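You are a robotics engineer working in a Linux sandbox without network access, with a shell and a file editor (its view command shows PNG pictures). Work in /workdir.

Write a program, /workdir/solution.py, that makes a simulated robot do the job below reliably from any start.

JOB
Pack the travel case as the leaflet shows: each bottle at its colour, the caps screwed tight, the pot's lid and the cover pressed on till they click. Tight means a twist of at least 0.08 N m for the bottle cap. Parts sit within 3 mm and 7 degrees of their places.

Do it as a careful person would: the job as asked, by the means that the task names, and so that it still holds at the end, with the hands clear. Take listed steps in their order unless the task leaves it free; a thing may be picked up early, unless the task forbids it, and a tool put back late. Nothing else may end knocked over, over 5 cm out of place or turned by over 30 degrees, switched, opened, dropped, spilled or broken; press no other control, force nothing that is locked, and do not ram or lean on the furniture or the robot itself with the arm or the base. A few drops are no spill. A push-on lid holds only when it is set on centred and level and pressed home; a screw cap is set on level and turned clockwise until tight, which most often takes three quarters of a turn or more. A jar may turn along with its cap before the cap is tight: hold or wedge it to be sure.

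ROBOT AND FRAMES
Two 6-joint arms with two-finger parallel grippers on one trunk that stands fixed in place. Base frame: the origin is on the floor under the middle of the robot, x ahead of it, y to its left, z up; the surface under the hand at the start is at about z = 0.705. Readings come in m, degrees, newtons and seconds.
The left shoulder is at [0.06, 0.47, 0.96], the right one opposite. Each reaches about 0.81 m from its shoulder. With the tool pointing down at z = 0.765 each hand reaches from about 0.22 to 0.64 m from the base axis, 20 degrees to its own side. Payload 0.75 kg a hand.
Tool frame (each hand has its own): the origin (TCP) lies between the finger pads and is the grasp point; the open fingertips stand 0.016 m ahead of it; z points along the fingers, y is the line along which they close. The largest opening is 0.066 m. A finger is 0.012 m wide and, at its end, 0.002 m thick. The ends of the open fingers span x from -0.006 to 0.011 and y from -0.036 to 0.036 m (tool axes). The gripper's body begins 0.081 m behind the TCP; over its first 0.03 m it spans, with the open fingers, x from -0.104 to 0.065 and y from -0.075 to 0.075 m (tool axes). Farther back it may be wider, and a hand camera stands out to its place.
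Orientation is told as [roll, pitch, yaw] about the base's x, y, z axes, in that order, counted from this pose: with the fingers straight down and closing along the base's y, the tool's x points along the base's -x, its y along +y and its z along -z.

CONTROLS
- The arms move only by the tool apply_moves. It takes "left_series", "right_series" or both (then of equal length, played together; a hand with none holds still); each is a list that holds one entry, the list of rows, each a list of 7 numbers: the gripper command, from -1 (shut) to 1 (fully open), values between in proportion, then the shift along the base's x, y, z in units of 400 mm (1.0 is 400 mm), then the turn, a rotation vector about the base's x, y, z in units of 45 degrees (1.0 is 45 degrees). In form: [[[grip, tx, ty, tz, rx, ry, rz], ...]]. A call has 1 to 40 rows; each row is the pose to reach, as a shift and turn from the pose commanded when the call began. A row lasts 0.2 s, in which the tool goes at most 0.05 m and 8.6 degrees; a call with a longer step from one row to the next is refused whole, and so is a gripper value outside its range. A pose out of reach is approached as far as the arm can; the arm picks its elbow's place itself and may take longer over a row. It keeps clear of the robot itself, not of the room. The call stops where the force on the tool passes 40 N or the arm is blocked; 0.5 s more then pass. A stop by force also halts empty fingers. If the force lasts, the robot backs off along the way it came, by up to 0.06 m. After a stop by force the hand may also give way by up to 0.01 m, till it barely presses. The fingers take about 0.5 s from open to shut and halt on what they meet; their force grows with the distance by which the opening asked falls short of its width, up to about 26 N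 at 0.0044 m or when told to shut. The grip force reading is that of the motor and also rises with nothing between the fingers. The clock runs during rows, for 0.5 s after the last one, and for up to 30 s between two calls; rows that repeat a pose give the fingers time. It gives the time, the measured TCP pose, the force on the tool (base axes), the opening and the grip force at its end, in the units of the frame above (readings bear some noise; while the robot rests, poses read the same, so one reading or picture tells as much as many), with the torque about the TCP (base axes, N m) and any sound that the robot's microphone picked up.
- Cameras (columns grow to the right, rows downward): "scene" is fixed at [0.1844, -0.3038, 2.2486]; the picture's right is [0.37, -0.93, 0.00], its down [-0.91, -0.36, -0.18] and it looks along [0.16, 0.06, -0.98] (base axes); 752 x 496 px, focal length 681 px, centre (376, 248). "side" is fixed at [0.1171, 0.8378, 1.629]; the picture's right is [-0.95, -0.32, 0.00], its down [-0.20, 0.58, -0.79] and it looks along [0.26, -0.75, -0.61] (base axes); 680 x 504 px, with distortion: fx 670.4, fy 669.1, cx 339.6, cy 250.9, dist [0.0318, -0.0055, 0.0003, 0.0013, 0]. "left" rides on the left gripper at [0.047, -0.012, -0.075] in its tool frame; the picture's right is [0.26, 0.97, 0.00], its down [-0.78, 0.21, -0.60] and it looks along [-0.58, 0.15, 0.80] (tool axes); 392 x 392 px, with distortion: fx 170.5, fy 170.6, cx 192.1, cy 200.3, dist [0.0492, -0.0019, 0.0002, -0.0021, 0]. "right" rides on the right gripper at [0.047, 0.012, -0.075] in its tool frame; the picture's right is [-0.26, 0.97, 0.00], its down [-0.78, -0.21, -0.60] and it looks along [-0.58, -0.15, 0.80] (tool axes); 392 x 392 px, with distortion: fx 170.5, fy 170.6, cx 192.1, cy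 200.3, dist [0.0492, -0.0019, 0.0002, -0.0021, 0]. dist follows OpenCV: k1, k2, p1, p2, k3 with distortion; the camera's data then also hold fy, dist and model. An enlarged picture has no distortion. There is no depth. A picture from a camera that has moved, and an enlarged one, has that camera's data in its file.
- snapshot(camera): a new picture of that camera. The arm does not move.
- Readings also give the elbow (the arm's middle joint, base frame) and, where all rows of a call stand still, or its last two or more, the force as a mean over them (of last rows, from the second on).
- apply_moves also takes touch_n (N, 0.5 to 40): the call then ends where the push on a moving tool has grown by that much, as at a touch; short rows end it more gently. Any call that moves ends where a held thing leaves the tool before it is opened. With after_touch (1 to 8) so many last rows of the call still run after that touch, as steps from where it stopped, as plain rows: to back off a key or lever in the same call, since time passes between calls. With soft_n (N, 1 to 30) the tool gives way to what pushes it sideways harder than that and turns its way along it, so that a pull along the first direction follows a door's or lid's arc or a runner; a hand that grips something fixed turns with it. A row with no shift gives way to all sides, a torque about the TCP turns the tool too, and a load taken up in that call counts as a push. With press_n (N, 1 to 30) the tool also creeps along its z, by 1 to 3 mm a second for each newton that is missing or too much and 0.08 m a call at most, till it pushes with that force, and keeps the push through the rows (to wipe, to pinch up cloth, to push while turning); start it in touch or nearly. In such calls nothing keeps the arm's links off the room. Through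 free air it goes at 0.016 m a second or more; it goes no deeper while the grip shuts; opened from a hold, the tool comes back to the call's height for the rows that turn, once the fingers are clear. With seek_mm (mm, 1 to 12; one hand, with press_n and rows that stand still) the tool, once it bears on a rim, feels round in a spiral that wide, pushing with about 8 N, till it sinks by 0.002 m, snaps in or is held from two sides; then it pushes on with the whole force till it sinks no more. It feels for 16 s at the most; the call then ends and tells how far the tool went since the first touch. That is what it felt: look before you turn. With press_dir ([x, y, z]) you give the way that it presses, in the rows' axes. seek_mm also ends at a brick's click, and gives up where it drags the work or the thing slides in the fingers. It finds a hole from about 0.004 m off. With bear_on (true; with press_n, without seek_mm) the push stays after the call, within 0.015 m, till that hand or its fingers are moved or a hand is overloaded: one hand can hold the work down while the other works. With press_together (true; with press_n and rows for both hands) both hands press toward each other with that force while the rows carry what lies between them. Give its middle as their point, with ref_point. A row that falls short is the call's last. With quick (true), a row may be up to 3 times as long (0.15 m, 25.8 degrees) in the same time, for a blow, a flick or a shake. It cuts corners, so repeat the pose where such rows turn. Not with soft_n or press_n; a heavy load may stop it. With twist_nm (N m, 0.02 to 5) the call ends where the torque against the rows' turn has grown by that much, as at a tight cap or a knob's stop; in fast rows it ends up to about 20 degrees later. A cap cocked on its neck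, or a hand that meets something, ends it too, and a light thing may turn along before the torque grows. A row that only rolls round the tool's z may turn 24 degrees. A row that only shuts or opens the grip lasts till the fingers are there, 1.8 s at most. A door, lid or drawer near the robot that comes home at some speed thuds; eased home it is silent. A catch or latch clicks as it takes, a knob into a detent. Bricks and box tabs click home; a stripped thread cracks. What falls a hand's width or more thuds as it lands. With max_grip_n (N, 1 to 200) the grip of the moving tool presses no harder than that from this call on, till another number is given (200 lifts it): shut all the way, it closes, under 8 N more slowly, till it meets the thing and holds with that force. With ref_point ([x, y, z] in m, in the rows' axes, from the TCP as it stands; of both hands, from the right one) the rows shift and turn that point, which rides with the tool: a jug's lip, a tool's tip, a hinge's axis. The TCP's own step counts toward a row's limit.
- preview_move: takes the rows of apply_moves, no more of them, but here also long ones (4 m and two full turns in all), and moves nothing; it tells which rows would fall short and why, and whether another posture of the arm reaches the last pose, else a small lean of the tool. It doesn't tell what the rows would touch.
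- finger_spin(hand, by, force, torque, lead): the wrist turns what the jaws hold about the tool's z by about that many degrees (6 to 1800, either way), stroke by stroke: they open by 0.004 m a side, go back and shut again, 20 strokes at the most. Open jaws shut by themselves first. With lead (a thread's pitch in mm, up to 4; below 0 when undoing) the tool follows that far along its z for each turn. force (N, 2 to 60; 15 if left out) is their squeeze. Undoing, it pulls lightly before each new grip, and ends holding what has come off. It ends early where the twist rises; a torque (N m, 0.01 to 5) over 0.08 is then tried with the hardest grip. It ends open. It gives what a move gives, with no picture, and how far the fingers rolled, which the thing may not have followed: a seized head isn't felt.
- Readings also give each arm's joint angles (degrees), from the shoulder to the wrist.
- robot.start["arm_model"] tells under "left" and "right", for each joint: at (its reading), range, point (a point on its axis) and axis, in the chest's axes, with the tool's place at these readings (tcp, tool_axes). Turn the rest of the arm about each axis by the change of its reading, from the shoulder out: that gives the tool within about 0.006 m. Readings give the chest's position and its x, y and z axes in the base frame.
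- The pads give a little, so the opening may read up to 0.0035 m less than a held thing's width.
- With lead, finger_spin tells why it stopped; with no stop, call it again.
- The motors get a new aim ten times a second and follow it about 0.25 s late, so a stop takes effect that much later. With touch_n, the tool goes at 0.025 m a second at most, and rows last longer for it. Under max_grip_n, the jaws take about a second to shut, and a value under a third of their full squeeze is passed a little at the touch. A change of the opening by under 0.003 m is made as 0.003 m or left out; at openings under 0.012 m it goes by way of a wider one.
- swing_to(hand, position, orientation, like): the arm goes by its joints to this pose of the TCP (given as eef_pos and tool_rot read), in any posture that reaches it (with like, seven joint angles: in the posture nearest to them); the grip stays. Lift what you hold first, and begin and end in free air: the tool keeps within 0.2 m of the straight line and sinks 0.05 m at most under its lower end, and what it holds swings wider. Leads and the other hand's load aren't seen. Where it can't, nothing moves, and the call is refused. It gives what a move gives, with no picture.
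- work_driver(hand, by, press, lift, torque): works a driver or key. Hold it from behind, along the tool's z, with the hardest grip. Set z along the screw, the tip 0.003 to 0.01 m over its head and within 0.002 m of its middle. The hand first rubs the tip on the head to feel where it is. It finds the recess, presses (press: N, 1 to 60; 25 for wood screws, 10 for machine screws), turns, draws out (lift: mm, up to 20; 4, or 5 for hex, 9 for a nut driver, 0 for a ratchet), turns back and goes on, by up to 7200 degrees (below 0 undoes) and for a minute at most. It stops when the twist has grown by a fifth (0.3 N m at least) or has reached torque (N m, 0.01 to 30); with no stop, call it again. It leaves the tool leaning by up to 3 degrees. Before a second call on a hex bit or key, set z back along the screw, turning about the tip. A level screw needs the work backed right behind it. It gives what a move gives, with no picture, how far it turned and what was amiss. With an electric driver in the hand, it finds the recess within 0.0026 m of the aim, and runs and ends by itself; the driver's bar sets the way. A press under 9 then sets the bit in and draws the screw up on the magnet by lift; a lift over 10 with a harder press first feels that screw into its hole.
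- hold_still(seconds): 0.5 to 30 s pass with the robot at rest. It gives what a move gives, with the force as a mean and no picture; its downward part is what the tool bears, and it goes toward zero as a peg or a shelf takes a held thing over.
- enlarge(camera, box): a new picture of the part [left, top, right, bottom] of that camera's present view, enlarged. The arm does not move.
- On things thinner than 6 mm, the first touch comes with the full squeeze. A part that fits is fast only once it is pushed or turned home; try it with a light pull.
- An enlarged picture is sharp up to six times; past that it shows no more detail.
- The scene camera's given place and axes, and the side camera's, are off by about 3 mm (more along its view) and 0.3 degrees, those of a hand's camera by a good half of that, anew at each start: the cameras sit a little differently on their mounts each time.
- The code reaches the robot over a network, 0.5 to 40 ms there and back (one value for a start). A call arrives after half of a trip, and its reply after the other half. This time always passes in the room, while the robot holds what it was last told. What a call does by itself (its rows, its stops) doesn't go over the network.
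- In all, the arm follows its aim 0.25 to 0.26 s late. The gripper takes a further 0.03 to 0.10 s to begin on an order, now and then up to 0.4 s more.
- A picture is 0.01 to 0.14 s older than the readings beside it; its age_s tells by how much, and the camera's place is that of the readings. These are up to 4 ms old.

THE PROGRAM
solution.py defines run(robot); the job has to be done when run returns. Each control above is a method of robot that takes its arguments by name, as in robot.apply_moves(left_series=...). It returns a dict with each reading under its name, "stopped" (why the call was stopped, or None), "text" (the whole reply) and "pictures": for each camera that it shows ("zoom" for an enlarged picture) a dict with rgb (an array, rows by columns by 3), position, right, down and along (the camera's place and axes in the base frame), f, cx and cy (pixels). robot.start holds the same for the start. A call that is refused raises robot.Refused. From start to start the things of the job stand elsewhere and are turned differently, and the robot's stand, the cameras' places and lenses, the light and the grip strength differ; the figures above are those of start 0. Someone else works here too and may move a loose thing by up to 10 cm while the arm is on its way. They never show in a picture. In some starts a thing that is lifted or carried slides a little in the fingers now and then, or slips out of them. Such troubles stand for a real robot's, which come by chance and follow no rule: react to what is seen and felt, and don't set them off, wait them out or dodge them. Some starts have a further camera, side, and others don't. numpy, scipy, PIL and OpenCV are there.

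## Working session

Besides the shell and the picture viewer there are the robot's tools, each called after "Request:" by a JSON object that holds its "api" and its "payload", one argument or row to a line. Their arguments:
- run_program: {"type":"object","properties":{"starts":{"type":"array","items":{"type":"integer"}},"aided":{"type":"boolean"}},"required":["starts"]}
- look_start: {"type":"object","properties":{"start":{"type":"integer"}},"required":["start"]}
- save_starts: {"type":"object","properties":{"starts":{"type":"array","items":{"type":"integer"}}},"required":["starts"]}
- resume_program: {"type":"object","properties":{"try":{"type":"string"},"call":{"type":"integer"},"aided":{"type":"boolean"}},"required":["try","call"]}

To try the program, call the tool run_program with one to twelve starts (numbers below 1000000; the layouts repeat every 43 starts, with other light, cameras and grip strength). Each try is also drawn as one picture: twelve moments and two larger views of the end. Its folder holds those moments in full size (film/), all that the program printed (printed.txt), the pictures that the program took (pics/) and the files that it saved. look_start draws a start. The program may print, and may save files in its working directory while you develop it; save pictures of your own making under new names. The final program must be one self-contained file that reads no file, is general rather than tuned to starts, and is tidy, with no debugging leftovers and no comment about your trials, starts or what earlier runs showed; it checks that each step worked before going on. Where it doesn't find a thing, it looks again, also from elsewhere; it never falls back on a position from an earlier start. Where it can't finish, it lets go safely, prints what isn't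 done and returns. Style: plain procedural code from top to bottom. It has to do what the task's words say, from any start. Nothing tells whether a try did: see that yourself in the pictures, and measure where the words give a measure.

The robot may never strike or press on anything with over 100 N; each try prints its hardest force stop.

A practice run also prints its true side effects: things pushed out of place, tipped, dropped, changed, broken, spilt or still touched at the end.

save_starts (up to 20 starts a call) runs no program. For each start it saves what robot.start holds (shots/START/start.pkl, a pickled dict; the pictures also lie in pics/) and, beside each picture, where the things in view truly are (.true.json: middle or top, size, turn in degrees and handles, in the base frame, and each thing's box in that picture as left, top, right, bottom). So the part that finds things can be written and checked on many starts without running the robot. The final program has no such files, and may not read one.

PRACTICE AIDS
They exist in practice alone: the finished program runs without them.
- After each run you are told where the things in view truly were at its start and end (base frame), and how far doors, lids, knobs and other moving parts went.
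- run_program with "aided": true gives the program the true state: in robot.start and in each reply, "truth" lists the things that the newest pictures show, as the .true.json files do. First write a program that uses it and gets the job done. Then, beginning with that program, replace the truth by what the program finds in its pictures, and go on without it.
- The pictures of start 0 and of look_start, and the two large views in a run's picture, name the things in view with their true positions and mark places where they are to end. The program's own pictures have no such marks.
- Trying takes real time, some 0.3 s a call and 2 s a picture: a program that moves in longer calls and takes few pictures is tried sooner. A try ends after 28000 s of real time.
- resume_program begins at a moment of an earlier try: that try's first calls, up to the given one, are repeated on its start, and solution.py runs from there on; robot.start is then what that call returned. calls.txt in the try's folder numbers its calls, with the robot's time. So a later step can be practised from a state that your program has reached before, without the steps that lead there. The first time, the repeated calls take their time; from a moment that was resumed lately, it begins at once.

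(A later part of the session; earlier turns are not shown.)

```bash
cd /workdir; cat > tab.py <<'EOF'
import json,glob,pickle,sys,numpy as np
for s in range(20):
    d=pickle.load(open(f'shots/{s}/start.pkl','rb'))
    T={}
    L=[]
    for f in glob.glob(f'shots/{s}/pics/*.true.json'):
        for t in json.load(open(f))['things']:
            k=(t['name'],tuple(t['centre']))
            if k not in T: T[k]=t
    print('--',s,list(d['pictures']), d['left_eef_pos'],d['right_eef_pos'],d['chest position'], d['pictures']['scene']['position'], d['pictures']['scene']['f'], d['pictures']['scene']['rgb'].shape)
    for k,t in sorted(T.items()):
        print('   ',t['name'],t['centre'],t.get('size'),t.get('yaw'),t.get('tilt'),t.get('foot_top_z'))
EOF
python3 tab.py
```

```text
-- 0 ['scene', 'right', 'left', 'side'] [0.3398, 0.0997, 0.9836] [0.3969, -0.2722, 0.9853] [0.0, -0.0002, 0.96] [ 0.1844 -0.3038  2.2486] 681.4 (496, 752, 3)
    bottle cap [0.319, 0.117, 0.72] [0.025, 0.025, 0.018] -178.0 0 [0.711, 0.729]
    bottle cap [0.325, 0.05, 0.72] [0.025, 0.025, 0.018] -52.0 0 [0.711, 0.729]
    bottle cap [0.395, -0.095, 0.72] [0.025, 0.025, 0.018] -28.0 0 [0.711, 0.729]
    clear case cover [0.612, -0.145, 0.739] [0.208, 0.056, 0.096] 103.0 90 [0.711, 0.767]
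    cotton wipe [0.74, -0.333, 0.707] None None None None
    green travel bottle [0.457, 0.083, 0.75] [0.032, 0.032, 0.078] -79.0 0 [0.711, 0.789]
    guest soap [0.491, -0.366, 0.739] [0.022, 0.036, 0.056] -51.0 0 [0.711, 0.767]
    pink travel bottle [0.582, 0.14, 0.75] [0.032, 0.032, 0.078] 28.0 0 [0.711, 0.789]
    pot lid [0.399, -0.344, 0.717] [0.038, 0.038, 0.013] 69.0 0 [0.711, 0.724]
    travel case [0.476, -0.11, 0.726] [0.208, 0.056, 0.03] -89.0 0 [0.711, 0.741]
    travel case leaflet [0.462, -0.652, 0.838] [0.42, 0.193, 0.265] -107.0 0 [0.705, 0.97]
    travel cream pot [0.341, -0.267, 0.729] [0.038, 0.038, 0.036] 75.0 0 [0.711, 0.746]
    travel kit board [0.471, -0.11, 0.708] [0.52, 0.32, 0.006] -89.0 0 [0.705, 0.711]
    yellow travel bottle [0.563, 0.016, 0.75] [0.032, 0.032, 0.078] 125.0 0 [0.711, 0.789]
-- 1 ['scene', 'right', 'left', 'side'] [0.348, 0.0621, 0.9896] [0.3473, -0.233, 1.0446] [0.0001, -0.0, 0.96] [ 0.5936 -0.2931  1.8594] 608.3 (496, 752, 3)
    bottle cap [0.246, 0.117, 0.72] [0.025, 0.025, 0.018] 136.0 0 [0.711, 0.729]
    bottle cap [0.305, -0.038, 0.72] [0.025, 0.025, 0.018] 26.0 0 [0.711, 0.729]
    bottle cap [0.363, 0.133, 0.72] [0.025, 0.025, 0.018] 82.0 0 [0.711, 0.729]
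    clear case cover [0.508, -0.245, 0.739] [0.208, 0.056, 0.096] -98.0 90 [0.711, 0.767]
    green travel bottle [0.443, 0.249, 0.721] [0.032, 0.032, 0.078] -3.0 90 [0.702, 0.739]
    guest soap [0.479, -0.108, 0.739] [0.022, 0.036, 0.056] -98.0 0 [0.711, 0.767]
    pink travel bottle [0.518, 0.254, 0.721] [0.032, 0.032, 0.078] 178.0 90 [0.699, 0.742]
    pot lid [0.296, -0.319, 0.717] [0.038, 0.038, 0.013] -138.0 0 [0.711, 0.724]
    travel case [0.41, -0.07, 0.726] [0.208, 0.056, 0.03] -90.0 0 [0.711, 0.741]
    travel cream pot [0.275, -0.132, 0.729] [0.038, 0.038, 0.036] -117.0 0 [0.711, 0.746]
    travel kit board [0.405, -0.07, 0.708] [0.52, 0.32, 0.006] -90.0 0 [0.705, 0.711]
    yellow travel bottle [0.495, 0.059, 0.75] [0.032, 0.032, 0.078] -124.0 0 [0.711, 0.789]
-- 2 ['scene', 'right', 'left', 'side'] [0.3376, 0.1045, 0.9995] [0.4325, -0.2595, 0.9977] [0.0001, -0.0001, 0.9599] [ 0.2192 -0.1932  2.185 ] 681.4 (496, 752, 3)
    bottle cap [0.278, -0.063, 0.72] [0.025, 0.025, 0.018] 21.0 0 [0.711, 0.729]
    bottle cap [0.324, 0.102, 0.72] [0.025, 0.025, 0.018] -96.0 0 [0.711, 0.729]
    bottle cap [0.326, -0.014, 0.72] [0.025, 0.025, 0.018] -100.0 0 [0.711, 0.729]
    clear case cover [0.523, -0.205, 0.759] [0.208, 0.056, 0.096] -90.0 0 [0.711, 0.807]
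    cotton wipe [0.69, -0.283, 0.707] None None None None
    cotton wipe [0.722, -0.401, 0.721] None None None None
    cotton wipe [0.726, -0.403, 0.726] None None None None
    green travel bottle [0.378, 0.09, 0.75] [0.032, 0.032, 0.078] -123.0 0 [0.711, 0.789]
    guest soap [0.335, -0.099, 0.739] [0.022, 0.036, 0.056] 72.0 0 [0.711, 0.767]
    pink travel bottle [0.524, 0.127, 0.75] [0.032, 0.032, 0.078] 123.0 0 [0.711, 0.789]
    pot lid [0.36, -0.326, 0.717] [0.038, 0.038, 0.013] -67.0 0 [0.711, 0.724]
    travel case [0.419, -0.097, 0.726] [0.208, 0.056, 0.03] 77.0 0 [0.711, 0.741]
    travel case leaflet [0.411, -0.596, 0.838] [0.42, 0.193, 0.265] -108.0 0 [0.705, 0.97]
    travel cream pot [0.324, -0.163, 0.729] [0.038, 0.038, 0.036] -105.0 0 [0.711, 0.746]
    travel kit board [0.405, -0.07, 0.708] [0.52, 0.32, 0.006] -90.0 0 [0.705, 0.711]
    yellow travel bottle [0.438, 0.053, 0.75] [0.032, 0.032, 0.078] -101.0 0 [0.711, 0.789]
-- 3 ['scene', 'right', 'left', 'side'] [0.3359, 0.1139, 1.0214] [0.3276, -0.1341, 1.0054] [-0.0, -0.0, 0.96] [ 0.6422 -0.4025  1.8107] 641.6 (496, 752, 3)
    bottle cap [0.338, 0.126, 0.72] [0.025, 0.025, 0.018] 130.0 0 [0.711, 0.729]
    bottle cap [0.373, 0.008, 0.72] [0.025, 0.025, 0.018] 113.0 0 [0.711, 0.729]
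    bottle cap [0.448, 0.233, 0.718] [0.025, 0.025, 0.018] -173.0 22 [0.704, 0.732]
    clear case cover [0.594, -0.097, 0.739] [0.208, 0.056, 0.096] -72.0 90 [0.711, 0.767]
    green travel bottle [0.467, 0.171, 0.75] [0.032, 0.032, 0.078] -164.0 0 [0.711, 0.789]
    guest soap [0.401, -0.164, 0.739] [0.022, 0.036, 0.056] -111.0 0 [0.711, 0.767]
    pink travel bottle [0.614, 0.223, 0.75] [0.032, 0.032, 0.078] 14.0 0 [0.711, 0.789]
    pot lid [0.409, -0.275, 0.717] [0.038, 0.038, 0.013] -90.0 0 [0.711, 0.724]
    travel case [0.474, -0.033, 0.726] [0.208, 0.056, 0.03] -90.0 0 [0.711, 0.741]
    travel cream pot [0.315, -0.196, 0.729] [0.038, 0.038, 0.036] -140.0 0 [0.711, 0.746]
    travel kit board [0.469, -0.033, 0.708] [0.52, 0.32, 0.006] -90.0 0 [0.705, 0.711]
    yellow travel bottle [0.534, 0.083, 0.75] [0.032, 0.032, 0.078] -81.0 0 [0.711, 0.789]
-- 4 ['scene', 'right', 'left', 'side'] [0.3498, 0.0525, 0.9671] [0.3909, -0.2557, 0.9568] [-0.0001, -0.0, 0.9599] [ 0.113  -0.2038  1.8741] 615.3 (496, 752, 3)
    bottle cap [0.323, -0.092, 0.72] [0.025, 0.025, 0.018] 42.0 0 [0.711, 0.729]
    bottle cap [0.326, -0.03, 0.72] [0.025, 0.025, 0.018] 47.0 0 [0.711, 0.729]
    bottle cap [0.33, 0.152, 0.718] [0.025, 0.025, 0.018] -63.0 23 [0.703, 0.733]
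    clear case cover [0.613, -0.22, 0.739] [0.208, 0.056, 0.096] -82.0 90 [0.711, 0.767]
    cotton wipe [0.74, -0.333, 0.707] None None None None
    green travel bottle [0.482, 0.091, 0.75] [0.032, 0.032, 0.078] -101.0 0 [0.711, 0.789]
    guest soap [0.552, -0.112, 0.739] [0.022, 0.036, 0.056] 179.0 0 [0.711, 0.767]
    pink travel bottle [0.583, 0.086, 0.75] [0.032, 0.032, 0.078] 1.0 0 [0.711, 0.789]
    pot lid [0.316, -0.335, 0.717] [0.038, 0.038, 0.013] 19.0 0 [0.711, 0.724]
    travel case [0.473, -0.116, 0.726] [0.208, 0.056, 0.03] -91.0 0 [0.711, 0.741]
    travel case leaflet [0.465, -0.629, 0.838] [0.42, 0.193, 0.265] -111.0 0 [0.705, 0.97]
    travel cream pot [0.337, -0.263, 0.729] [0.038, 0.038, 0.036] -64.0 0 [0.711, 0.746]
    travel kit board [0.468, -0.116, 0.708] [0.52, 0.32, 0.006] -91.0 0 [0.705, 0.711]
    yellow travel bottle [0.549, 0.013, 0.75] [0.032, 0.032, 0.078] -115.0 0 [0.711, 0.789]
-- 5 ['scene', 'right', 'left', 'side'] [0.4287, 0.3392, 0.9639] [0.3466, -0.0722, 1.0016] [-0.0001, -0.0001, 0.9601] [ 0.5109 -0.1099  2.2015] 681.4 (496, 752, 3)
    bottle cap [0.273, 0.078, 0.72] [0.025, 0.025, 0.018] 1.0 0 [0.711, 0.729]
    bottle cap [0.273, 0.26, 0.72] [0.025, 0.025, 0.018] 27.0 0 [0.711, 0.729]
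    bottle cap [0.298, 0.202, 0.72] [0.025, 0.025, 0.018] 61.0 0 [0.711, 0.729]
    clear case cover [0.517, -0.085, 0.759] [0.208, 0.056, 0.096] -92.0 0 [0.711, 0.807]
    green travel bottle [0.364, 0.224, 0.75] [0.032, 0.032, 0.078] 73.0 0 [0.711, 0.789]
    guest soap [0.346, -0.175, 0.739] [0.022, 0.036, 0.056] -120.0 0 [0.711, 0.767]
    pink travel bottle [0.472, 0.282, 0.75] [0.032, 0.032, 0.078] -65.0 0 [0.711, 0.789]
    pot lid [0.267, -0.145, 0.717] [0.038, 0.038, 0.013] 42.0 0 [0.711, 0.724]
    travel case [0.409, 0.054, 0.726] [0.208, 0.056, 0.03] -92.0 0 [0.711, 0.741]
    travel case leaflet [0.392, -0.458, 0.838] [0.42, 0.193, 0.265] -110.0 0 [0.705, 0.97]
    travel cream pot [0.268, 0.024, 0.729] [0.038, 0.038, 0.036] -130.0 0 [0.711, 0.746]
    travel kit board [0.404, 0.055, 0.708] [0.52, 0.32, 0.006] -92.0 0 [0.705, 0.711]
    yellow travel bottle [0.509, 0.203, 0.75] [0.032, 0.032, 0.078] 26.0 0 [0.711, 0.789]
-- 6 ['scene', 'right', 'left', 'side'] [0.2889, 0.0225, 1.0352] [0.4048, -0.4227, 0.9804] [0.0001, -0.0001, 0.9601] [ 0.4493 -0.2174  1.8668] 509.1 (496, 752, 3)
    bottle cap [0.213, -0.011, 0.72] [0.025, 0.025, 0.018] 37.0 0 [0.711, 0.729]
    bottle cap [0.278, 0.068, 0.72] [0.025, 0.025, 0.018] 98.0 0 [0.711, 0.729]
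    bottle cap [0.282, -0.057, 0.72] [0.025, 0.025, 0.018] 150.0 0 [0.711, 0.729]
    clear case cover [0.489, -0.226, 0.739] [0.208, 0.056, 0.096] 85.0 90 [0.711, 0.767]
    cotton wipe [0.64, -0.383, 0.707] None None None None
    cotton wipe [0.672, -0.501, 0.721] None None None None
    cotton wipe [0.676, -0.503, 0.726] None None None None
    green travel bottle [0.386, 0.007, 0.75] [0.032, 0.032, 0.078] 145.0 0 [0.711, 0.789]
    guest soap [0.248, -0.126, 0.739] [0.022, 0.036, 0.056] 61.0 0 [0.711, 0.767]
    pink travel bottle [0.41, 0.07, 0.75] [0.032, 0.032, 0.078] -30.0 0 [0.711, 0.789]
    pot lid [0.202, -0.413, 0.717] [0.038, 0.038, 0.013] 124.0 0 [0.711, 0.724]
    travel case [0.359, -0.186, 0.726] [0.208, 0.056, 0.03] -90.0 0 [0.711, 0.741]
    travel case leaflet [0.362, -0.691, 0.838] [0.42, 0.193, 0.265] -108.0 0 [0.705, 0.97]
    travel cream pot [0.261, -0.281, 0.729] [0.038, 0.038, 0.036] -111.0 0 [0.711, 0.746]
    travel kit board [0.354, -0.186, 0.708] [0.52, 0.32, 0.006] -90.0 0 [0.705, 0.711]
    yellow travel bottle [0.455, -0.029, 0.75] [0.032, 0.032, 0.078] -158.0 0 [0.711, 0.789]
-- 7 ['scene', 'right', 'left', 'side'] [0.3652, 0.2035, 0.9535] [0.3119, -0.1681, 1.0502] [0.0001, -0.0001, 0.96] [ 0.6086 -0.0689  1.8457] 617.3 (496, 752, 3)
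    bottle cap [0.293, 0.068, 0.72] [0.025, 0.025, 0.018] 3.0 0 [0.711, 0.729]
    bottle cap [0.313, 0.157, 0.72] [0.025, 0.025, 0.018] 127.0 0 [0.711, 0.729]
    bottle cap [0.403, 0.125, 0.72] [0.025, 0.025, 0.018] 84.0 0 [0.711, 0.729]
    clear case cover [0.593, -0.159, 0.739] [0.208, 0.056, 0.096] -55.0 90 [0.711, 0.767]
    green travel bottle [0.466, 0.175, 0.75] [0.032, 0.032, 0.078] 14.0 0 [0.711, 0.789]
    guest soap [0.572, 0.016, 0.739] [0.022, 0.036, 0.056] -126.0 0 [0.711, 0.767]
    pink travel bottle [0.508, 0.305, 0.721] [0.032, 0.032, 0.078] 4.0 90 [0.702, 0.739]
    pot lid [0.406, -0.242, 0.717] [0.038, 0.038, 0.013] 34.0 0 [0.711, 0.724]
    travel case [0.456, -0.02, 0.726] [0.208, 0.056, 0.03] -89.0 0 [0.711, 0.741]
    travel cream pot [0.38, -0.155, 0.729] [0.038, 0.038, 0.036] -176.0 0 [0.711, 0.746]
    travel kit board [0.451, -0.02, 0.708] [0.52, 0.32, 0.006] -89.0 0 [0.705, 0.711]
    yellow travel bottle [0.55, 0.145, 0.75] [0.032, 0.032, 0.078] 24.0 0 [0.711, 0.789]
-- 8 ['scene', 'right', 'left', 'side'] [0.2905, 0.0117, 1.0588] [0.3464, -0.2772, 1.0478] [-0.0001, -0.0001, 0.96] [ 0.638  -0.3556  1.8485] 654.7 (496, 752, 3)
    bottle cap [0.305, 0.012, 0.72] [0.025, 0.025, 0.018] -61.0 0 [0.711, 0.729]
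    bottle cap [0.367, -0.016, 0.72] [0.025, 0.025, 0.018] -88.0 0 [0.711, 0.729]
    bottle cap [0.371, -0.063, 0.72] [0.025, 0.025, 0.018] 90.0 0 [0.711, 0.729]
    clear case cover [0.614, -0.298, 0.739] [0.208, 0.056, 0.096] 95.0 90 [0.711, 0.767]
    green travel bottle [0.446, 0.013, 0.75] [0.032, 0.032, 0.078] -89.0 0 [0.711, 0.789]
    guest soap [0.316, -0.08, 0.739] [0.022, 0.036, 0.056] -113.0 0 [0.711, 0.767]
    pink travel bottle [0.576, 0.053, 0.75] [0.032, 0.032, 0.078] 143.0 0 [0.711, 0.789]
    pot lid [0.393, -0.423, 0.717] [0.038, 0.038, 0.013] 85.0 0 [0.711, 0.724]
    travel case [0.459, -0.142, 0.726] [0.208, 0.056, 0.03] -2.0 0 [0.711, 0.741]
    travel cream pot [0.385, -0.247, 0.729] [0.038, 0.038, 0.036] 35.0 0 [0.711, 0.746]
    travel kit board [0.461, -0.172, 0.708] [0.52, 0.32, 0.006] -88.0 0 [0.705, 0.711]
    yellow travel bottle [0.541, -0.034, 0.75] [0.032, 0.032, 0.078] -170.0 0 [0.711, 0.789]
-- 9 ['scene', 'right', 'left', 'side'] [0.2846, 0.0548, 1.0432] [0.4406, -0.3641, 0.9656] [0.0001, 0.0001, 0.96] [ 0.0973 -0.3168  1.8721] 566.5 (496, 752, 3)
    bottle cap [0.3, 0.116, 0.72] [0.025, 0.025, 0.018] -46.0 0 [0.711, 0.729]
    bottle cap [0.325, 0.04, 0.72] [0.025, 0.025, 0.018] 150.0 0 [0.711, 0.729]
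    bottle cap [0.36, -0.02, 0.72] [0.025, 0.025, 0.018] -90.0 0 [0.711, 0.729]
    clear case cover [0.593, -0.221, 0.739] [0.208, 0.056, 0.096] 95.0 90 [0.711, 0.767]
    cotton wipe [0.74, -0.333, 0.707] None None None None
    cotton wipe [0.772, -0.451, 0.721] None None None None
    cotton wipe [0.776, -0.453, 0.726] None None None None
    green travel bottle [0.43, 0.126, 0.75] [0.032, 0.032, 0.078] 86.0 0 [0.711, 0.789]
    guest soap [0.509, -0.293, 0.739] [0.022, 0.036, 0.056] 4.0 0 [0.711, 0.767]
    pink travel bottle [0.572, 0.115, 0.75] [0.032, 0.032, 0.078] 107.0 0 [0.711, 0.789]
    pot lid [0.359, -0.375, 0.717] [0.038, 0.038, 0.013] 91.0 0 [0.711, 0.724]
    travel case [0.417, -0.124, 0.726] [0.208, 0.056, 0.03] 167.0 0 [0.711, 0.741]
    travel case leaflet [0.445, -0.644, 0.838] [0.42, 0.193, 0.265] -110.0 0 [0.705, 0.97]
    travel cream pot [0.348, -0.289, 0.729] [0.038, 0.038, 0.036] -134.0 0 [0.711, 0.746]
    travel kit board [0.455, -0.12, 0.708] [0.52, 0.32, 0.006] -90.0 0 [0.705, 0.711]
    yellow travel bottle [0.548, 0.012, 0.75] [0.032, 0.032, 0.078] 30.0 0 [0.711, 0.789]
-- 10 ['scene', 'right', 'left', 'side'] [0.3846, 0.1634, 0.9642] [0.3744, -0.1868, 1.0018] [0.0001, 0.0001, 0.96] [ 0.5899 -0.47    1.8067] 521.5 (496, 752, 3)
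    bottle cap [0.326, 0.163, 0.72] [0.025, 0.025, 0.018] -25.0 0 [0.711, 0.729]
    bottle cap [0.4, 0.025, 0.72] [0.025, 0.025, 0.018] 64.0 0 [0.711, 0.729]
    bottle cap [0.414, 0.115, 0.72] [0.025, 0.025, 0.018] 49.0 0 [0.711, 0.729]
    clear case cover [0.567, -0.068, 0.739] [0.208, 0.056, 0.096] 103.0 90 [0.711, 0.767]
    green travel bottle [0.482, 0.287, 0.721] [0.032, 0.032, 0.078] 0.0 90 [0.702, 0.739]
    guest soap [0.3, -0.22, 0.739] [0.022, 0.036, 0.056] -97.0 0 [0.711, 0.767]
    pink travel bottle [0.533, 0.288, 0.721] [0.032, 0.032, 0.078] 1.0 90 [0.702, 0.739]
    pot lid [0.416, -0.222, 0.717] [0.038, 0.038, 0.013] 110.0 0 [0.711, 0.724]
    travel case [0.458, -0.027, 0.726] [0.208, 0.056, 0.03] -91.0 0 [0.711, 0.741]
    travel case leaflet [0.443, -0.55, 0.838] [0.42, 0.193, 0.265] -110.0 0 [0.705, 0.97]
    travel cream pot [0.356, -0.131, 0.729] [0.038, 0.038, 0.036] -144.0 0 [0.711, 0.746]
    travel kit board [0.453, -0.027, 0.708] [0.52, 0.32, 0.006] -91.0 0 [0.705, 0.711]
    yellow travel bottle [0.522, 0.103, 0.75] [0.032, 0.032, 0.078] 98.0 0 [0.711, 0.789]
-- 11 ['scene', 'right', 'left', 'side'] [0.3731, 0.1891, 1.0018] [0.3238, -0.1427, 0.9985] [-0.0001, -0.0001, 0.9601] [ 0.8223 -0.3494  2.1768] 681.4 (496, 752, 3)
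    bottle cap [0.304, 0.156, 0.72] [0.025, 0.025, 0.018] -119.0 0 [0.711, 0.729]
    bottle cap [0.307, 0.219, 0.72] [0.025, 0.025, 0.018] 29.0 0 [0.711, 0.729]
    bottle cap [0.313, 0.073, 0.72] [0.025, 0.025, 0.018] -100.0 0 [0.711, 0.729]
    clear case cover [0.62, -0.152, 0.739] [0.208, 0.056, 0.096] 98.0 98 [0.703, 0.775]
    green travel bottle [0.471, 0.217, 0.75] [0.032, 0.032, 0.078] 96.0 0 [0.711, 0.789]
    guest soap [0.452, 0.104, 0.739] [0.022, 0.036, 0.056] 61.0 0 [0.711, 0.767]
    pink travel bottle [0.543, 0.195, 0.75] [0.032, 0.032, 0.078] -90.0 0 [0.711, 0.789]
    pot lid [0.362, -0.22, 0.717] [0.038, 0.038, 0.013] 179.0 0 [0.711, 0.724]
    travel case [0.413, -0.035, 0.726] [0.208, 0.056, 0.03] -19.0 0 [0.711, 0.741]
    travel cream pot [0.329, -0.152, 0.729] [0.038, 0.038, 0.036] -124.0 0 [0.711, 0.746]
    travel kit board [0.459, -0.031, 0.708] [0.52, 0.32, 0.006] -90.0 0 [0.705, 0.711]
    yellow travel bottle [0.546, 0.14, 0.75] [0.032, 0.032, 0.078] 154.0 0 [0.711, 0.789]
-- 12 ['scene', 'right', 'left', 'side'] [0.3402, 0.0991, 1.0134] [0.4482, -0.2498, 0.9508] [0.0001, 0.0002, 0.9603] [ 0.6312 -0.17    2.1922] 681.4 (496, 752, 3)
    bottle cap [0.302, -0.059, 0.72] [0.025, 0.025, 0.018] 150.0 0 [0.711, 0.729]
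    bottle cap [0.336, 0.055, 0.72] [0.025, 0.025, 0.018] -95.0 0 [0.711, 0.729]
    bottle cap [0.352, 0.14, 0.72] [0.025, 0.025, 0.018] -15.0 0 [0.711, 0.729]
    clear case cover [0.546, -0.104, 0.739] [0.208, 0.056, 0.096] 126.0 90 [0.711, 0.767]
    cotton wipe [0.69, -0.283, 0.707] None None None None
    cotton wipe [0.722, -0.401, 0.721] None None None None
    cotton wipe [0.726, -0.403, 0.726] None None None None
    green travel bottle [0.414, 0.173, 0.75] [0.032, 0.032, 0.078] 86.0 0 [0.711, 0.789]
    guest soap [0.497, -0.336, 0.739] [0.022, 0.036, 0.056] -125.0 0 [0.711, 0.767]
    pink travel bottle [0.547, 0.094, 0.75] [0.032, 0.032, 0.078] 104.0 0 [0.711, 0.789]
    pot lid [0.297, -0.311, 0.717] [0.038, 0.038, 0.013] -40.0 0 [0.711, 0.724]
    travel case [0.407, -0.084, 0.726] [0.208, 0.056, 0.03] -90.0 0 [0.711, 0.741]
    travel case leaflet [0.41, -0.604, 0.838] [0.42, 0.193, 0.265] -108.0 0 [0.705, 0.97]
    travel cream pot [0.344, -0.19, 0.729] [0.038, 0.038, 0.036] -12.0 0 [0.711, 0.746]
    travel kit board [0.402, -0.084, 0.708] [0.52, 0.32, 0.006] -90.0 0 [0.705, 0.711]
    yellow travel bottle [0.463, 0.058, 0.75] [0.032, 0.032, 0.078] 31.0 0 [0.711, 0.789]
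-- 13 ['scene', 'right', 'left', 'side'] [0.3425, 0.0898, 0.9693] [0.3759, -0.1819, 0.9923] [-0.0, 0.0001, 0.9599] [ 0.75   -0.4743  1.8284] 538.5 (496, 752, 3)
    bottle cap [0.348, 0.045, 0.72] [0.025, 0.025, 0.018] -126.0 0 [0.711, 0.729]
    bottle cap [0.352, 0.182, 0.72] [0.025, 0.025, 0.018] 143.0 0 [0.711, 0.729]
    bottle cap [0.447, 0.077, 0.72] [0.025, 0.025, 0.018] -68.0 0 [0.711, 0.729]
    clear case cover [0.638, -0.179, 0.739] [0.208, 0.056, 0.096] -64.0 90 [0.711, 0.767]
    green travel bottle [0.52, 0.155, 0.75] [0.032, 0.032, 0.078] -174.0 0 [0.711, 0.789]
    guest soap [0.425, -0.038, 0.739] [0.022, 0.036, 0.056] 143.0 0 [0.711, 0.767]
    pink travel bottle [0.61, 0.183, 0.75] [0.032, 0.032, 0.078] -92.0 0 [0.711, 0.789]
    pot lid [0.425, -0.263, 0.717] [0.038, 0.038, 0.013] 83.0 0 [0.711, 0.724]
    travel case [0.488, -0.086, 0.726] [0.208, 0.056, 0.03] -95.0 0 [0.711, 0.741]
    travel cream pot [0.365, -0.181, 0.729] [0.038, 0.038, 0.036] -40.0 0 [0.711, 0.746]
    travel kit board [0.497, -0.064, 0.708] [0.52, 0.32, 0.006] -92.0 0 [0.705, 0.711]
    yellow travel bottle [0.546, 0.076, 0.75] [0.032, 0.032, 0.078] -39.0 0 [0.711, 0.789]
-- 14 ['scene', 'right', 'left', 'side'] [0.3302, 0.1283, 1.0419] [0.372, -0.1912, 0.9598] [0.0002, 0.0, 0.96] [ 0.4855 -0.2402  1.8851] 539.5 (496, 752, 3)
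    bottle cap [0.306, -0.015, 0.72] [0.025, 0.025, 0.018] 167.0 0 [0.711, 0.729]
    bottle cap [0.313, 0.053, 0.72] [0.025, 0.025, 0.018] 160.0 0 [0.711, 0.729]
    bottle cap [0.349, 0.18, 0.72] [0.025, 0.025, 0.018] -111.0 0 [0.711, 0.729]
    clear case cover [0.56, -0.218, 0.739] [0.208, 0.056, 0.096] 132.0 90 [0.711, 0.767]
    cotton wipe [0.69, -0.283, 0.707] None None None None
    green travel bottle [0.41, 0.15, 0.75] [0.032, 0.032, 0.078] -90.0 0 [0.711, 0.789]
    guest soap [0.372, -0.271, 0.739] [0.022, 0.036, 0.056] -24.0 0 [0.711, 0.767]
    pink travel bottle [0.46, 0.179, 0.75] [0.032, 0.032, 0.078] 115.0 0 [0.711, 0.789]
    pot lid [0.253, -0.294, 0.717] [0.038, 0.038, 0.013] 11.0 0 [0.711, 0.724]
    travel case [0.41, -0.07, 0.726] [0.208, 0.056, 0.03] -90.0 0 [0.711, 0.741]
    travel case leaflet [0.424, -0.591, 0.838] [0.42, 0.193, 0.265] -110.0 0 [0.705, 0.97]
    travel cream pot [0.263, -0.125, 0.729] [0.038, 0.038, 0.036] 27.0 0 [0.711, 0.746]
    travel kit board [0.405, -0.07, 0.708] [0.52, 0.32, 0.006] -90.0 0 [0.705, 0.711]
    yellow travel bottle [0.505, 0.038, 0.75] [0.032, 0.032, 0.078] -78.0 0 [0.711, 0.789]
-- 15 ['scene', 'right', 'left', 'side'] [0.327, 0.1364, 1.0098] [0.369, -0.1971, 1.0068] [-0.0002, -0.0001, 0.96] [ 0.6808 -0.206   1.8492] 639.8 (496, 752, 3)
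    bottle cap [0.303, 0.06, 0.719] [0.025, 0.025, 0.018] 23.0 28 [0.703, 0.734]
    bottle cap [0.313, 0.16, 0.72] [0.025, 0.025, 0.018] 127.0 0 [0.711, 0.729]
    bottle cap [0.334, 0.014, 0.72] [0.025, 0.025, 0.018] -21.0 0 [0.711, 0.729]
    clear case cover [0.602, -0.091, 0.739] [0.208, 0.056, 0.096] 83.0 90 [0.711, 0.767]
    green travel bottle [0.464, 0.121, 0.75] [0.032, 0.032, 0.078] 108.0 0 [0.711, 0.789]
    guest soap [0.385, -0.246, 0.739] [0.022, 0.036, 0.056] 129.0 0 [0.711, 0.767]
    pink travel bottle [0.491, 0.171, 0.75] [0.032, 0.032, 0.078] -178.0 0 [0.711, 0.789]
    pot lid [0.454, -0.311, 0.717] [0.038, 0.038, 0.013] -105.0 0 [0.711, 0.724]
    travel case [0.476, -0.057, 0.726] [0.208, 0.056, 0.03] -88.0 0 [0.711, 0.741]
    travel case leaflet [0.471, -0.58, 0.838] [0.42, 0.193, 0.265] -111.0 0 [0.705, 0.97]
    travel cream pot [0.408, -0.131, 0.729] [0.038, 0.038, 0.036] 30.0 0 [0.711, 0.746]
    travel kit board [0.471, -0.057, 0.708] [0.52, 0.32, 0.006] -88.0 0 [0.705, 0.711]
    yellow travel bottle [0.527, 0.105, 0.75] [0.032, 0.032, 0.078] -88.0 0 [0.711, 0.789]
-- 16 ['scene', 'right', 'left', 'side'] [0.3839, 0.1648, 0.9665] [0.411, -0.2252, 1.0092] [-0.0002, 0.0001, 0.96] [ 0.212  -0.1626  1.8393] 584.7 (496, 752, 3)
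    bottle cap [0.308, 0.102, 0.72] [0.025, 0.025, 0.018] 76.0 0 [0.711, 0.729]
    bottle cap [0.311, 0.018, 0.72] [0.025, 0.025, 0.018] -62.0 0 [0.711, 0.729]
    bottle cap [0.358, 0.162, 0.72] [0.025, 0.025, 0.018] 99.0 0 [0.711, 0.729]
    clear case cover [0.536, -0.09, 0.739] [0.208, 0.056, 0.096] 82.0 90 [0.711, 0.767]
    cotton wipe [0.69, -0.233, 0.707] None None None None
    cotton wipe [0.722, -0.351, 0.721] None None None None
    cotton wipe [0.726, -0.353, 0.726] None None None None
    green travel bottle [0.407, 0.208, 0.75] [0.032, 0.032, 0.078] -92.0 0 [0.711, 0.789]
    guest soap [0.295, -0.098, 0.739] [0.022, 0.036, 0.056] -8.0 0 [0.711, 0.767]
    pink travel bottle [0.523, 0.207, 0.75] [0.032, 0.032, 0.078] 27.0 0 [0.711, 0.789]
    pot lid [0.324, -0.275, 0.717] [0.038, 0.038, 0.013] 50.0 0 [0.711, 0.724]
    travel case [0.4, -0.037, 0.726] [0.208, 0.056, 0.03] -91.0 0 [0.711, 0.741]
    travel case leaflet [0.419, -0.553, 0.838] [0.42, 0.193, 0.265] -108.0 0 [0.705, 0.97]
    travel cream pot [0.244, -0.185, 0.729] [0.038, 0.038, 0.036] 96.0 0 [0.711, 0.746]
    travel kit board [0.395, -0.037, 0.708] [0.52, 0.32, 0.006] -91.0 0 [0.705, 0.711]
    yellow travel bottle [0.426, 0.138, 0.75] [0.032, 0.032, 0.078] 18.0 0 [0.711, 0.789]
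-- 17 ['scene', 'right', 'left', 'side'] [0.3152, 0.1615, 1.0502] [0.3992, -0.123, 0.9687] [-0.0, 0.0001, 0.9599] [ 0.1148 -0.2969  1.8561] 511.8 (496, 752, 3)
    bottle cap [0.36, 0.252, 0.72] [0.025, 0.025, 0.018] 162.0 0 [0.711, 0.729]
    bottle cap [0.393, 0.082, 0.72] [0.025, 0.025, 0.018] -31.0 0 [0.711, 0.729]
    bottle cap [0.401, 0.142, 0.72] [0.025, 0.025, 0.018] 155.0 0 [0.711, 0.729]
    clear case cover [0.611, -0.085, 0.739] [0.208, 0.056, 0.096] -64.0 90 [0.711, 0.767]
    cotton wipe [0.74, -0.233, 0.707] None None None None
    green travel bottle [0.508, 0.224, 0.75] [0.032, 0.032, 0.078] 19.0 0 [0.711, 0.789]
    guest soap [0.432, -0.261, 0.739] [0.022, 0.036, 0.056] 69.0 0 [0.711, 0.767]
    pink travel bottle [0.603, 0.254, 0.75] [0.032, 0.032, 0.078] -14.0 0 [0.711, 0.789]
    pot lid [0.326, -0.178, 0.717] [0.038, 0.038, 0.013] 166.0 0 [0.711, 0.724]
    travel case [0.416, 0.011, 0.726] [0.208, 0.056, 0.03] 1.0 0 [0.711, 0.741]
    travel case leaflet [0.464, -0.526, 0.838] [0.42, 0.193, 0.265] -109.0 0 [0.705, 0.97]
    travel cream pot [0.336, -0.092, 0.729] [0.038, 0.038, 0.036] -71.0 0 [0.711, 0.746]
    travel kit board [0.464, -0.002, 0.708] [0.52, 0.32, 0.006] -90.0 0 [0.705, 0.711]
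    yellow travel bottle [0.524, 0.158, 0.75] [0.032, 0.032, 0.078] -90.0 0 [0.711, 0.789]
-- 18 ['scene', 'right', 'left', 'side'] [0.3457, 0.0779, 1.0126] [0.3608, -0.2119, 1.013] [-0.0001, 0.0001, 0.96] [ 0.774  -0.54    2.1189] 681.4 (496, 752, 3)
    bottle cap [0.299, 0.066, 0.72] [0.025, 0.025, 0.018] 83.0 0 [0.711, 0.729]
    bottle cap [0.314, -0.013, 0.72] [0.025, 0.025, 0.018] 132.0 0 [0.711, 0.729]
    bottle cap [0.349, 0.16, 0.72] [0.025, 0.025, 0.018] 20.0 0 [0.711, 0.729]
    clear case cover [0.536, -0.18, 0.739] [0.208, 0.056, 0.096] -54.0 90 [0.711, 0.767]
    green travel bottle [0.41, 0.15, 0.75] [0.032, 0.032, 0.078] -90.0 0 [0.711, 0.789]
    guest soap [0.251, -0.308, 0.739] [0.022, 0.036, 0.056] -103.0 0 [0.711, 0.767]
    pink travel bottle [0.541, 0.109, 0.75] [0.032, 0.032, 0.078] 11.0 0 [0.711, 0.789]
    pot lid [0.315, -0.309, 0.717] [0.038, 0.038, 0.013] -17.0 0 [0.711, 0.724]
    travel case [0.41, -0.07, 0.726] [0.208, 0.056, 0.03] -90.0 0 [0.711, 0.741]
    travel case leaflet [0.424, -0.587, 0.838] [0.42, 0.193, 0.265] -112.0 0 [0.705, 0.97]
    travel cream pot [0.322, -0.221, 0.729] [0.038, 0.038, 0.036] 40.0 0 [0.711, 0.746]
    travel kit board [0.405, -0.07, 0.708] [0.52, 0.32, 0.006] -90.0 0 [0.705, 0.711]
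    yellow travel bottle [0.475, 0.053, 0.75] [0.032, 0.032, 0.078] -113.0 0 [0.711, 0.789]
-- 19 ['scene', 'right', 'left', 'side'] [0.3362, 0.1119, 1.0223] [0.3884, -0.1543, 0.9763] [0.0, 0.0, 0.96] [ 0.6494 -0.0717  1.8287] 508.4 (496, 752, 3)
    bottle cap [0.301, 0.103, 0.718] [0.025, 0.025, 0.018] 14.0 25 [0.704, 0.733]
    bottle cap [0.39, 0.053, 0.72] [0.025, 0.025, 0.018] 115.0 0 [0.711, 0.729]
    bottle cap [0.425, 0.195, 0.718] [0.025, 0.025, 0.018] -49.0 20 [0.703, 0.732]
    clear case cover [0.551, -0.221, 0.739] [0.208, 0.056, 0.096] 80.0 90 [0.711, 0.767]
    green travel bottle [0.484, 0.178, 0.75] [0.032, 0.032, 0.078] -100.0 0 [0.711, 0.789]
    guest soap [0.382, -0.317, 0.739] [0.022, 0.036, 0.056] 28.0 0 [0.711, 0.767]
    pink travel bottle [0.584, 0.205, 0.744] [0.032, 0.032, 0.078] 175.0 0 [0.705, 0.783]
    pot lid [0.381, -0.247, 0.717] [0.038, 0.038, 0.013] -25.0 0 [0.711, 0.724]
    travel case [0.461, -0.076, 0.726] [0.208, 0.056, 0.03] -93.0 0 [0.711, 0.741]
    travel cream pot [0.358, -0.107, 0.729] [0.038, 0.038, 0.036] 128.0 0 [0.711, 0.746]
    travel kit board [0.456, -0.076, 0.708] [0.52, 0.32, 0.006] -93.0 0 [0.705, 0.711]
    yellow travel bottle [0.506, 0.077, 0.75] [0.032, 0.032, 0.078] -115.0 0 [0.711, 0.789]
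```

```bash
cd /workdir; mkdir -p tmp; cat > mont.py <<'EOF'
import pickle,sys,numpy as np,cv2,json,glob
from PIL import Image
def proj(p,X):
    d=np.asarray(X,float)-p['position']
    x=d@p['right'];y=d@p['down'];z=d@p['along']
    return np.stack([p['cx']+p['f']*x/z,p['cy']+p['f']*y/z],-1)
def tile(s):
    d=pickle.load(open(f'shots/{s}/start.pkl','rb'))
    p=d['pictures']['scene']
    th=json.load(open(f'shots/{s}/pics/000_scene.true.json'))['things']
    b=[t for t in th if 'board' in t['name']][0]['centre']
    xs=np.linspace(b[0]+0.28,b[0]-0.24,260); ys=np.linspace(b[1]+0.40,b[1]-0.36,380)
    X,Y=np.meshgrid(xs,ys,indexing='ij')
    uv=proj(p,np.stack([X,Y,np.full_like(X,0.72)],-1)).astype(np.float32)
    im=cv2.remap(p['rgb'],uv[...,0],uv[...,1],cv2.INTER_CUBIC)
    cv2.putText(im,str(s),(4,18),0,0.6,(255,255,0),2)
    return im
for n,r in enumerate([range(0,16),range(16,30)]):
    t=[tile(s) for s in r]
    while len(t)%4: t.append(t[0]*0)
    Image.fromarray(np.vstack([np.hstack(t[i:i+4]) for i in range(0,len(t),4)])).save(f'tmp/m{n}.png')
for s in range(20,30):
    d=pickle.load(open(f'shots/{s}/start.pkl','rb'))
    th=json.load(open(f'shots/{s}/pics/000_scene.true.json'))['things']
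    print(s,[(t['name'][:12],t['centre'],t['yaw'],t['tilt']) for t in th if t.get('tilt',0) or t['name']=='travel case' or 'cover' in t['name']])
for s in range(30):
    d=pickle.load(open(f'shots/{s}/start.pkl','rb'))
    P=d['pictures']
    print(s,P['scene']['position'].round(2),P['scene']['rgb'].shape[:2],'dist' in P['scene'],P['side']['position'].round(2),P['side']['f'],P['side']['rgb'].shape[:2],P['left']['f'],P['left']['rgb'].shape[:2])
EOF
python3 mont.py
```

```text
20 [('travel case', [0.401, -0.12, 0.726], 161.0, 0), ('green travel', [0.497, 0.251, 0.721], 3.0, 90), ('bottle cap', [0.36, 0.203, 0.717], 67.0, 17), ('clear case c', [0.553, -0.257, 0.739], 169.0, 90)]
21 [('travel case', [0.427, -0.051, 0.726], -82.0, 0), ('green travel', [0.4, 0.29, 0.721], -4.0, 90), ('clear case c', [0.558, -0.171, 0.759], -92.0, 0)]
22 [('travel case', [0.465, 0.025, 0.726], -1.0, 0), ('bottle cap', [0.298, 0.241, 0.718], -39.0, 22), ('clear case c', [0.612, -0.171, 0.739], -23.0, 90)]
23 [('travel case', [0.454, -0.013, 0.726], 104.0, 0), ('clear case c', [0.581, -0.102, 0.759], -89.0, 0)]
24 [('travel case', [0.41, -0.07, 0.726], -90.0, 0), ('clear case c', [0.58, -0.142, 0.738], -8.0, 90)]
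25 [('travel case', [0.49, 0.006, 0.726], -173.0, 0), ('pink travel ', [0.526, 0.297, 0.721], 1.0, 90), ('clear case c', [0.573, -0.155, 0.759], -90.0, 0)]
26 [('travel case', [0.36, -0.17, 0.726], -90.0, 0), ('pink travel ', [0.419, 0.15, 0.721], 3.0, 90), ('clear case c', [0.515, -0.293, 0.739], -7.0, 90)]
27 [('travel case', [0.408, -0.034, 0.726], -89.0, 0), ('green travel', [0.441, 0.277, 0.721], -2.0, 90), ('clear case c', [0.543, -0.125, 0.739], -86.0, 90)]
28 [('travel case', [0.41, 0.03, 0.726], -90.0, 0), ('pink travel ', [0.445, 0.354, 0.721], 4.0, 90), ('bottle cap', [0.24, 0.216, 0.719], -173.0, 27), ('clear case c', [0.584, -0.094, 0.738], 26.0, 91)]
29 [('travel case', [0.424, -0.083, 0.726], -90.0, 0), ('clear case c', [0.577, -0.129, 0.739], 155.0, 90)]
0 [ 0.18 -0.3   2.25] (496, 752) False [0.12 0.84 1.63] 670.4 (504, 680) 170.5 (392, 392)
1 [ 0.59 -0.29  1.86] (496, 752) False [0.08 0.74 1.12] 670.4 (504, 680) 170.5 (392, 392)
2 [ 0.22 -0.19  2.18] (496, 752) False [0.18 0.66 1.04] 646.3 (504, 680) 170.5 (392, 392)
3 [ 0.64 -0.4   1.81] (496, 752) False [-0.29 -0.67  1.37] 516.6 (504, 680) 170.5 (392, 392)
4 [ 0.11 -0.2   1.87] (496, 752) False [-0.31  1.29  1.42] 670.4 (504, 680) 170.5 (392, 392)
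5 [ 0.51 -0.11  2.2 ] (496, 752) False [0.15 0.77 1.29] 663.9 (504, 680) 170.5 (392, 392)
6 [ 0.45 -0.22  1.87] (496, 752) False [-0.1   0.54  1.15] 670.4 (504, 680) 170.5 (392, 392)
7 [ 0.61 -0.07  1.85] (496, 752) False [0.1  0.74 1.2 ] 670.4 (504, 680) 170.5 (392, 392)
8 [ 0.64 -0.36  1.85] (496, 752) False [-0.45  1.52  1.8 ] 670.4 (504, 680) 170.5 (392, 392)
9 [ 0.1  -0.32  1.87] (496, 752) False [0.09 0.67 1.16] 670.4 (504, 680) 170.5 (392, 392)
10 [ 0.59 -0.47  1.81] (496, 752) False [0.17 0.78 1.11] 670.4 (504, 680) 170.5 (392, 392)
11 [ 0.82 -0.35  2.18] (496, 752) False [-0.43 -0.66  1.29] 483.2 (504, 680) 170.5 (392, 392)
12 [ 0.63 -0.17  2.19] (496, 752) False [-0.64 -0.95  1.43] 670.4 (504, 680) 170.5 (392, 392)
13 [ 0.75 -0.47  1.83] (496, 752) False [-0.27  1.25  1.59] 670.4 (504, 680) 170.5 (392, 392)
14 [ 0.49 -0.24  1.89] (496, 752) False [0.16 0.7  1.24] 670.4 (504, 680) 170.5 (392, 392)
15 [ 0.68 -0.21  1.85] (496, 752) False [-0.78 -0.86  2.05] 670.4 (504, 680) 170.5 (392, 392)
16 [ 0.21 -0.16  1.84] (496, 752) False [0.12 0.71 1.04] 670.4 (504, 680) 170.5 (392, 392)
17 [ 0.11 -0.3   1.86] (496, 752) False [0.07 0.73 1.26] 670.4 (504, 680) 170.5 (392, 392)
18 [ 0.77 -0.54  2.12] (496, 752) False [0.16 0.71 1.14] 670.4 (504, 680) 170.5 (392, 392)
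19 [ 0.65 -0.07  1.83] (496, 752) False [-0.42 -0.66  1.23] 481.0 (504, 680) 170.5 (392, 392)
20 [ 0.75 -0.15  1.82] (496, 752) False [-0.23 -0.73  1.49] 533.4 (504, 680) 170.5 (392, 392)
21 [ 0.69 -0.33  1.79] (496, 752) False [-0.03 -0.3   1.79] 492.8 (504, 680) 170.5 (392, 392)
22 [ 0.01 -0.16  1.86] (496, 752) False [1.1  0.51 1.28] 575.4 (504, 680) 170.5 (392, 392)
23 [ 0.75 -0.1   1.76] (496, 752) False [0.08 0.72 1.07] 670.4 (504, 680) 170.5 (392, 392)
24 [-0.3  -0.86  1.89] (496, 752) False [0.36 0.74 1.23] 642.5 (504, 680) 170.5 (392, 392)
25 [ 0.47 -0.21  1.89] (496, 752) False [-0.27 -0.71  1.48] 578.9 (504, 680) 170.5 (392, 392)
26 [-0.15  0.    1.48] (496, 752) False [0.4  0.65 1.17] 582.7 (504, 680) 170.5 (392, 392)
27 [-0.   -0.51  2.14] (496, 752) False [-0.11  1.23  1.82] 670.4 (504, 680) 170.5 (392, 392)
28 [ 0.49 -0.15  1.87] (496, 752) False [-1.24 -1.07  2.12] 670.4 (504, 680) 170.5 (392, 392)
29 [-0.14  0.    1.49] (496, 752) False [1.28 0.18 1.16] 648.6 (504, 680) 170.5 (392, 392)
```

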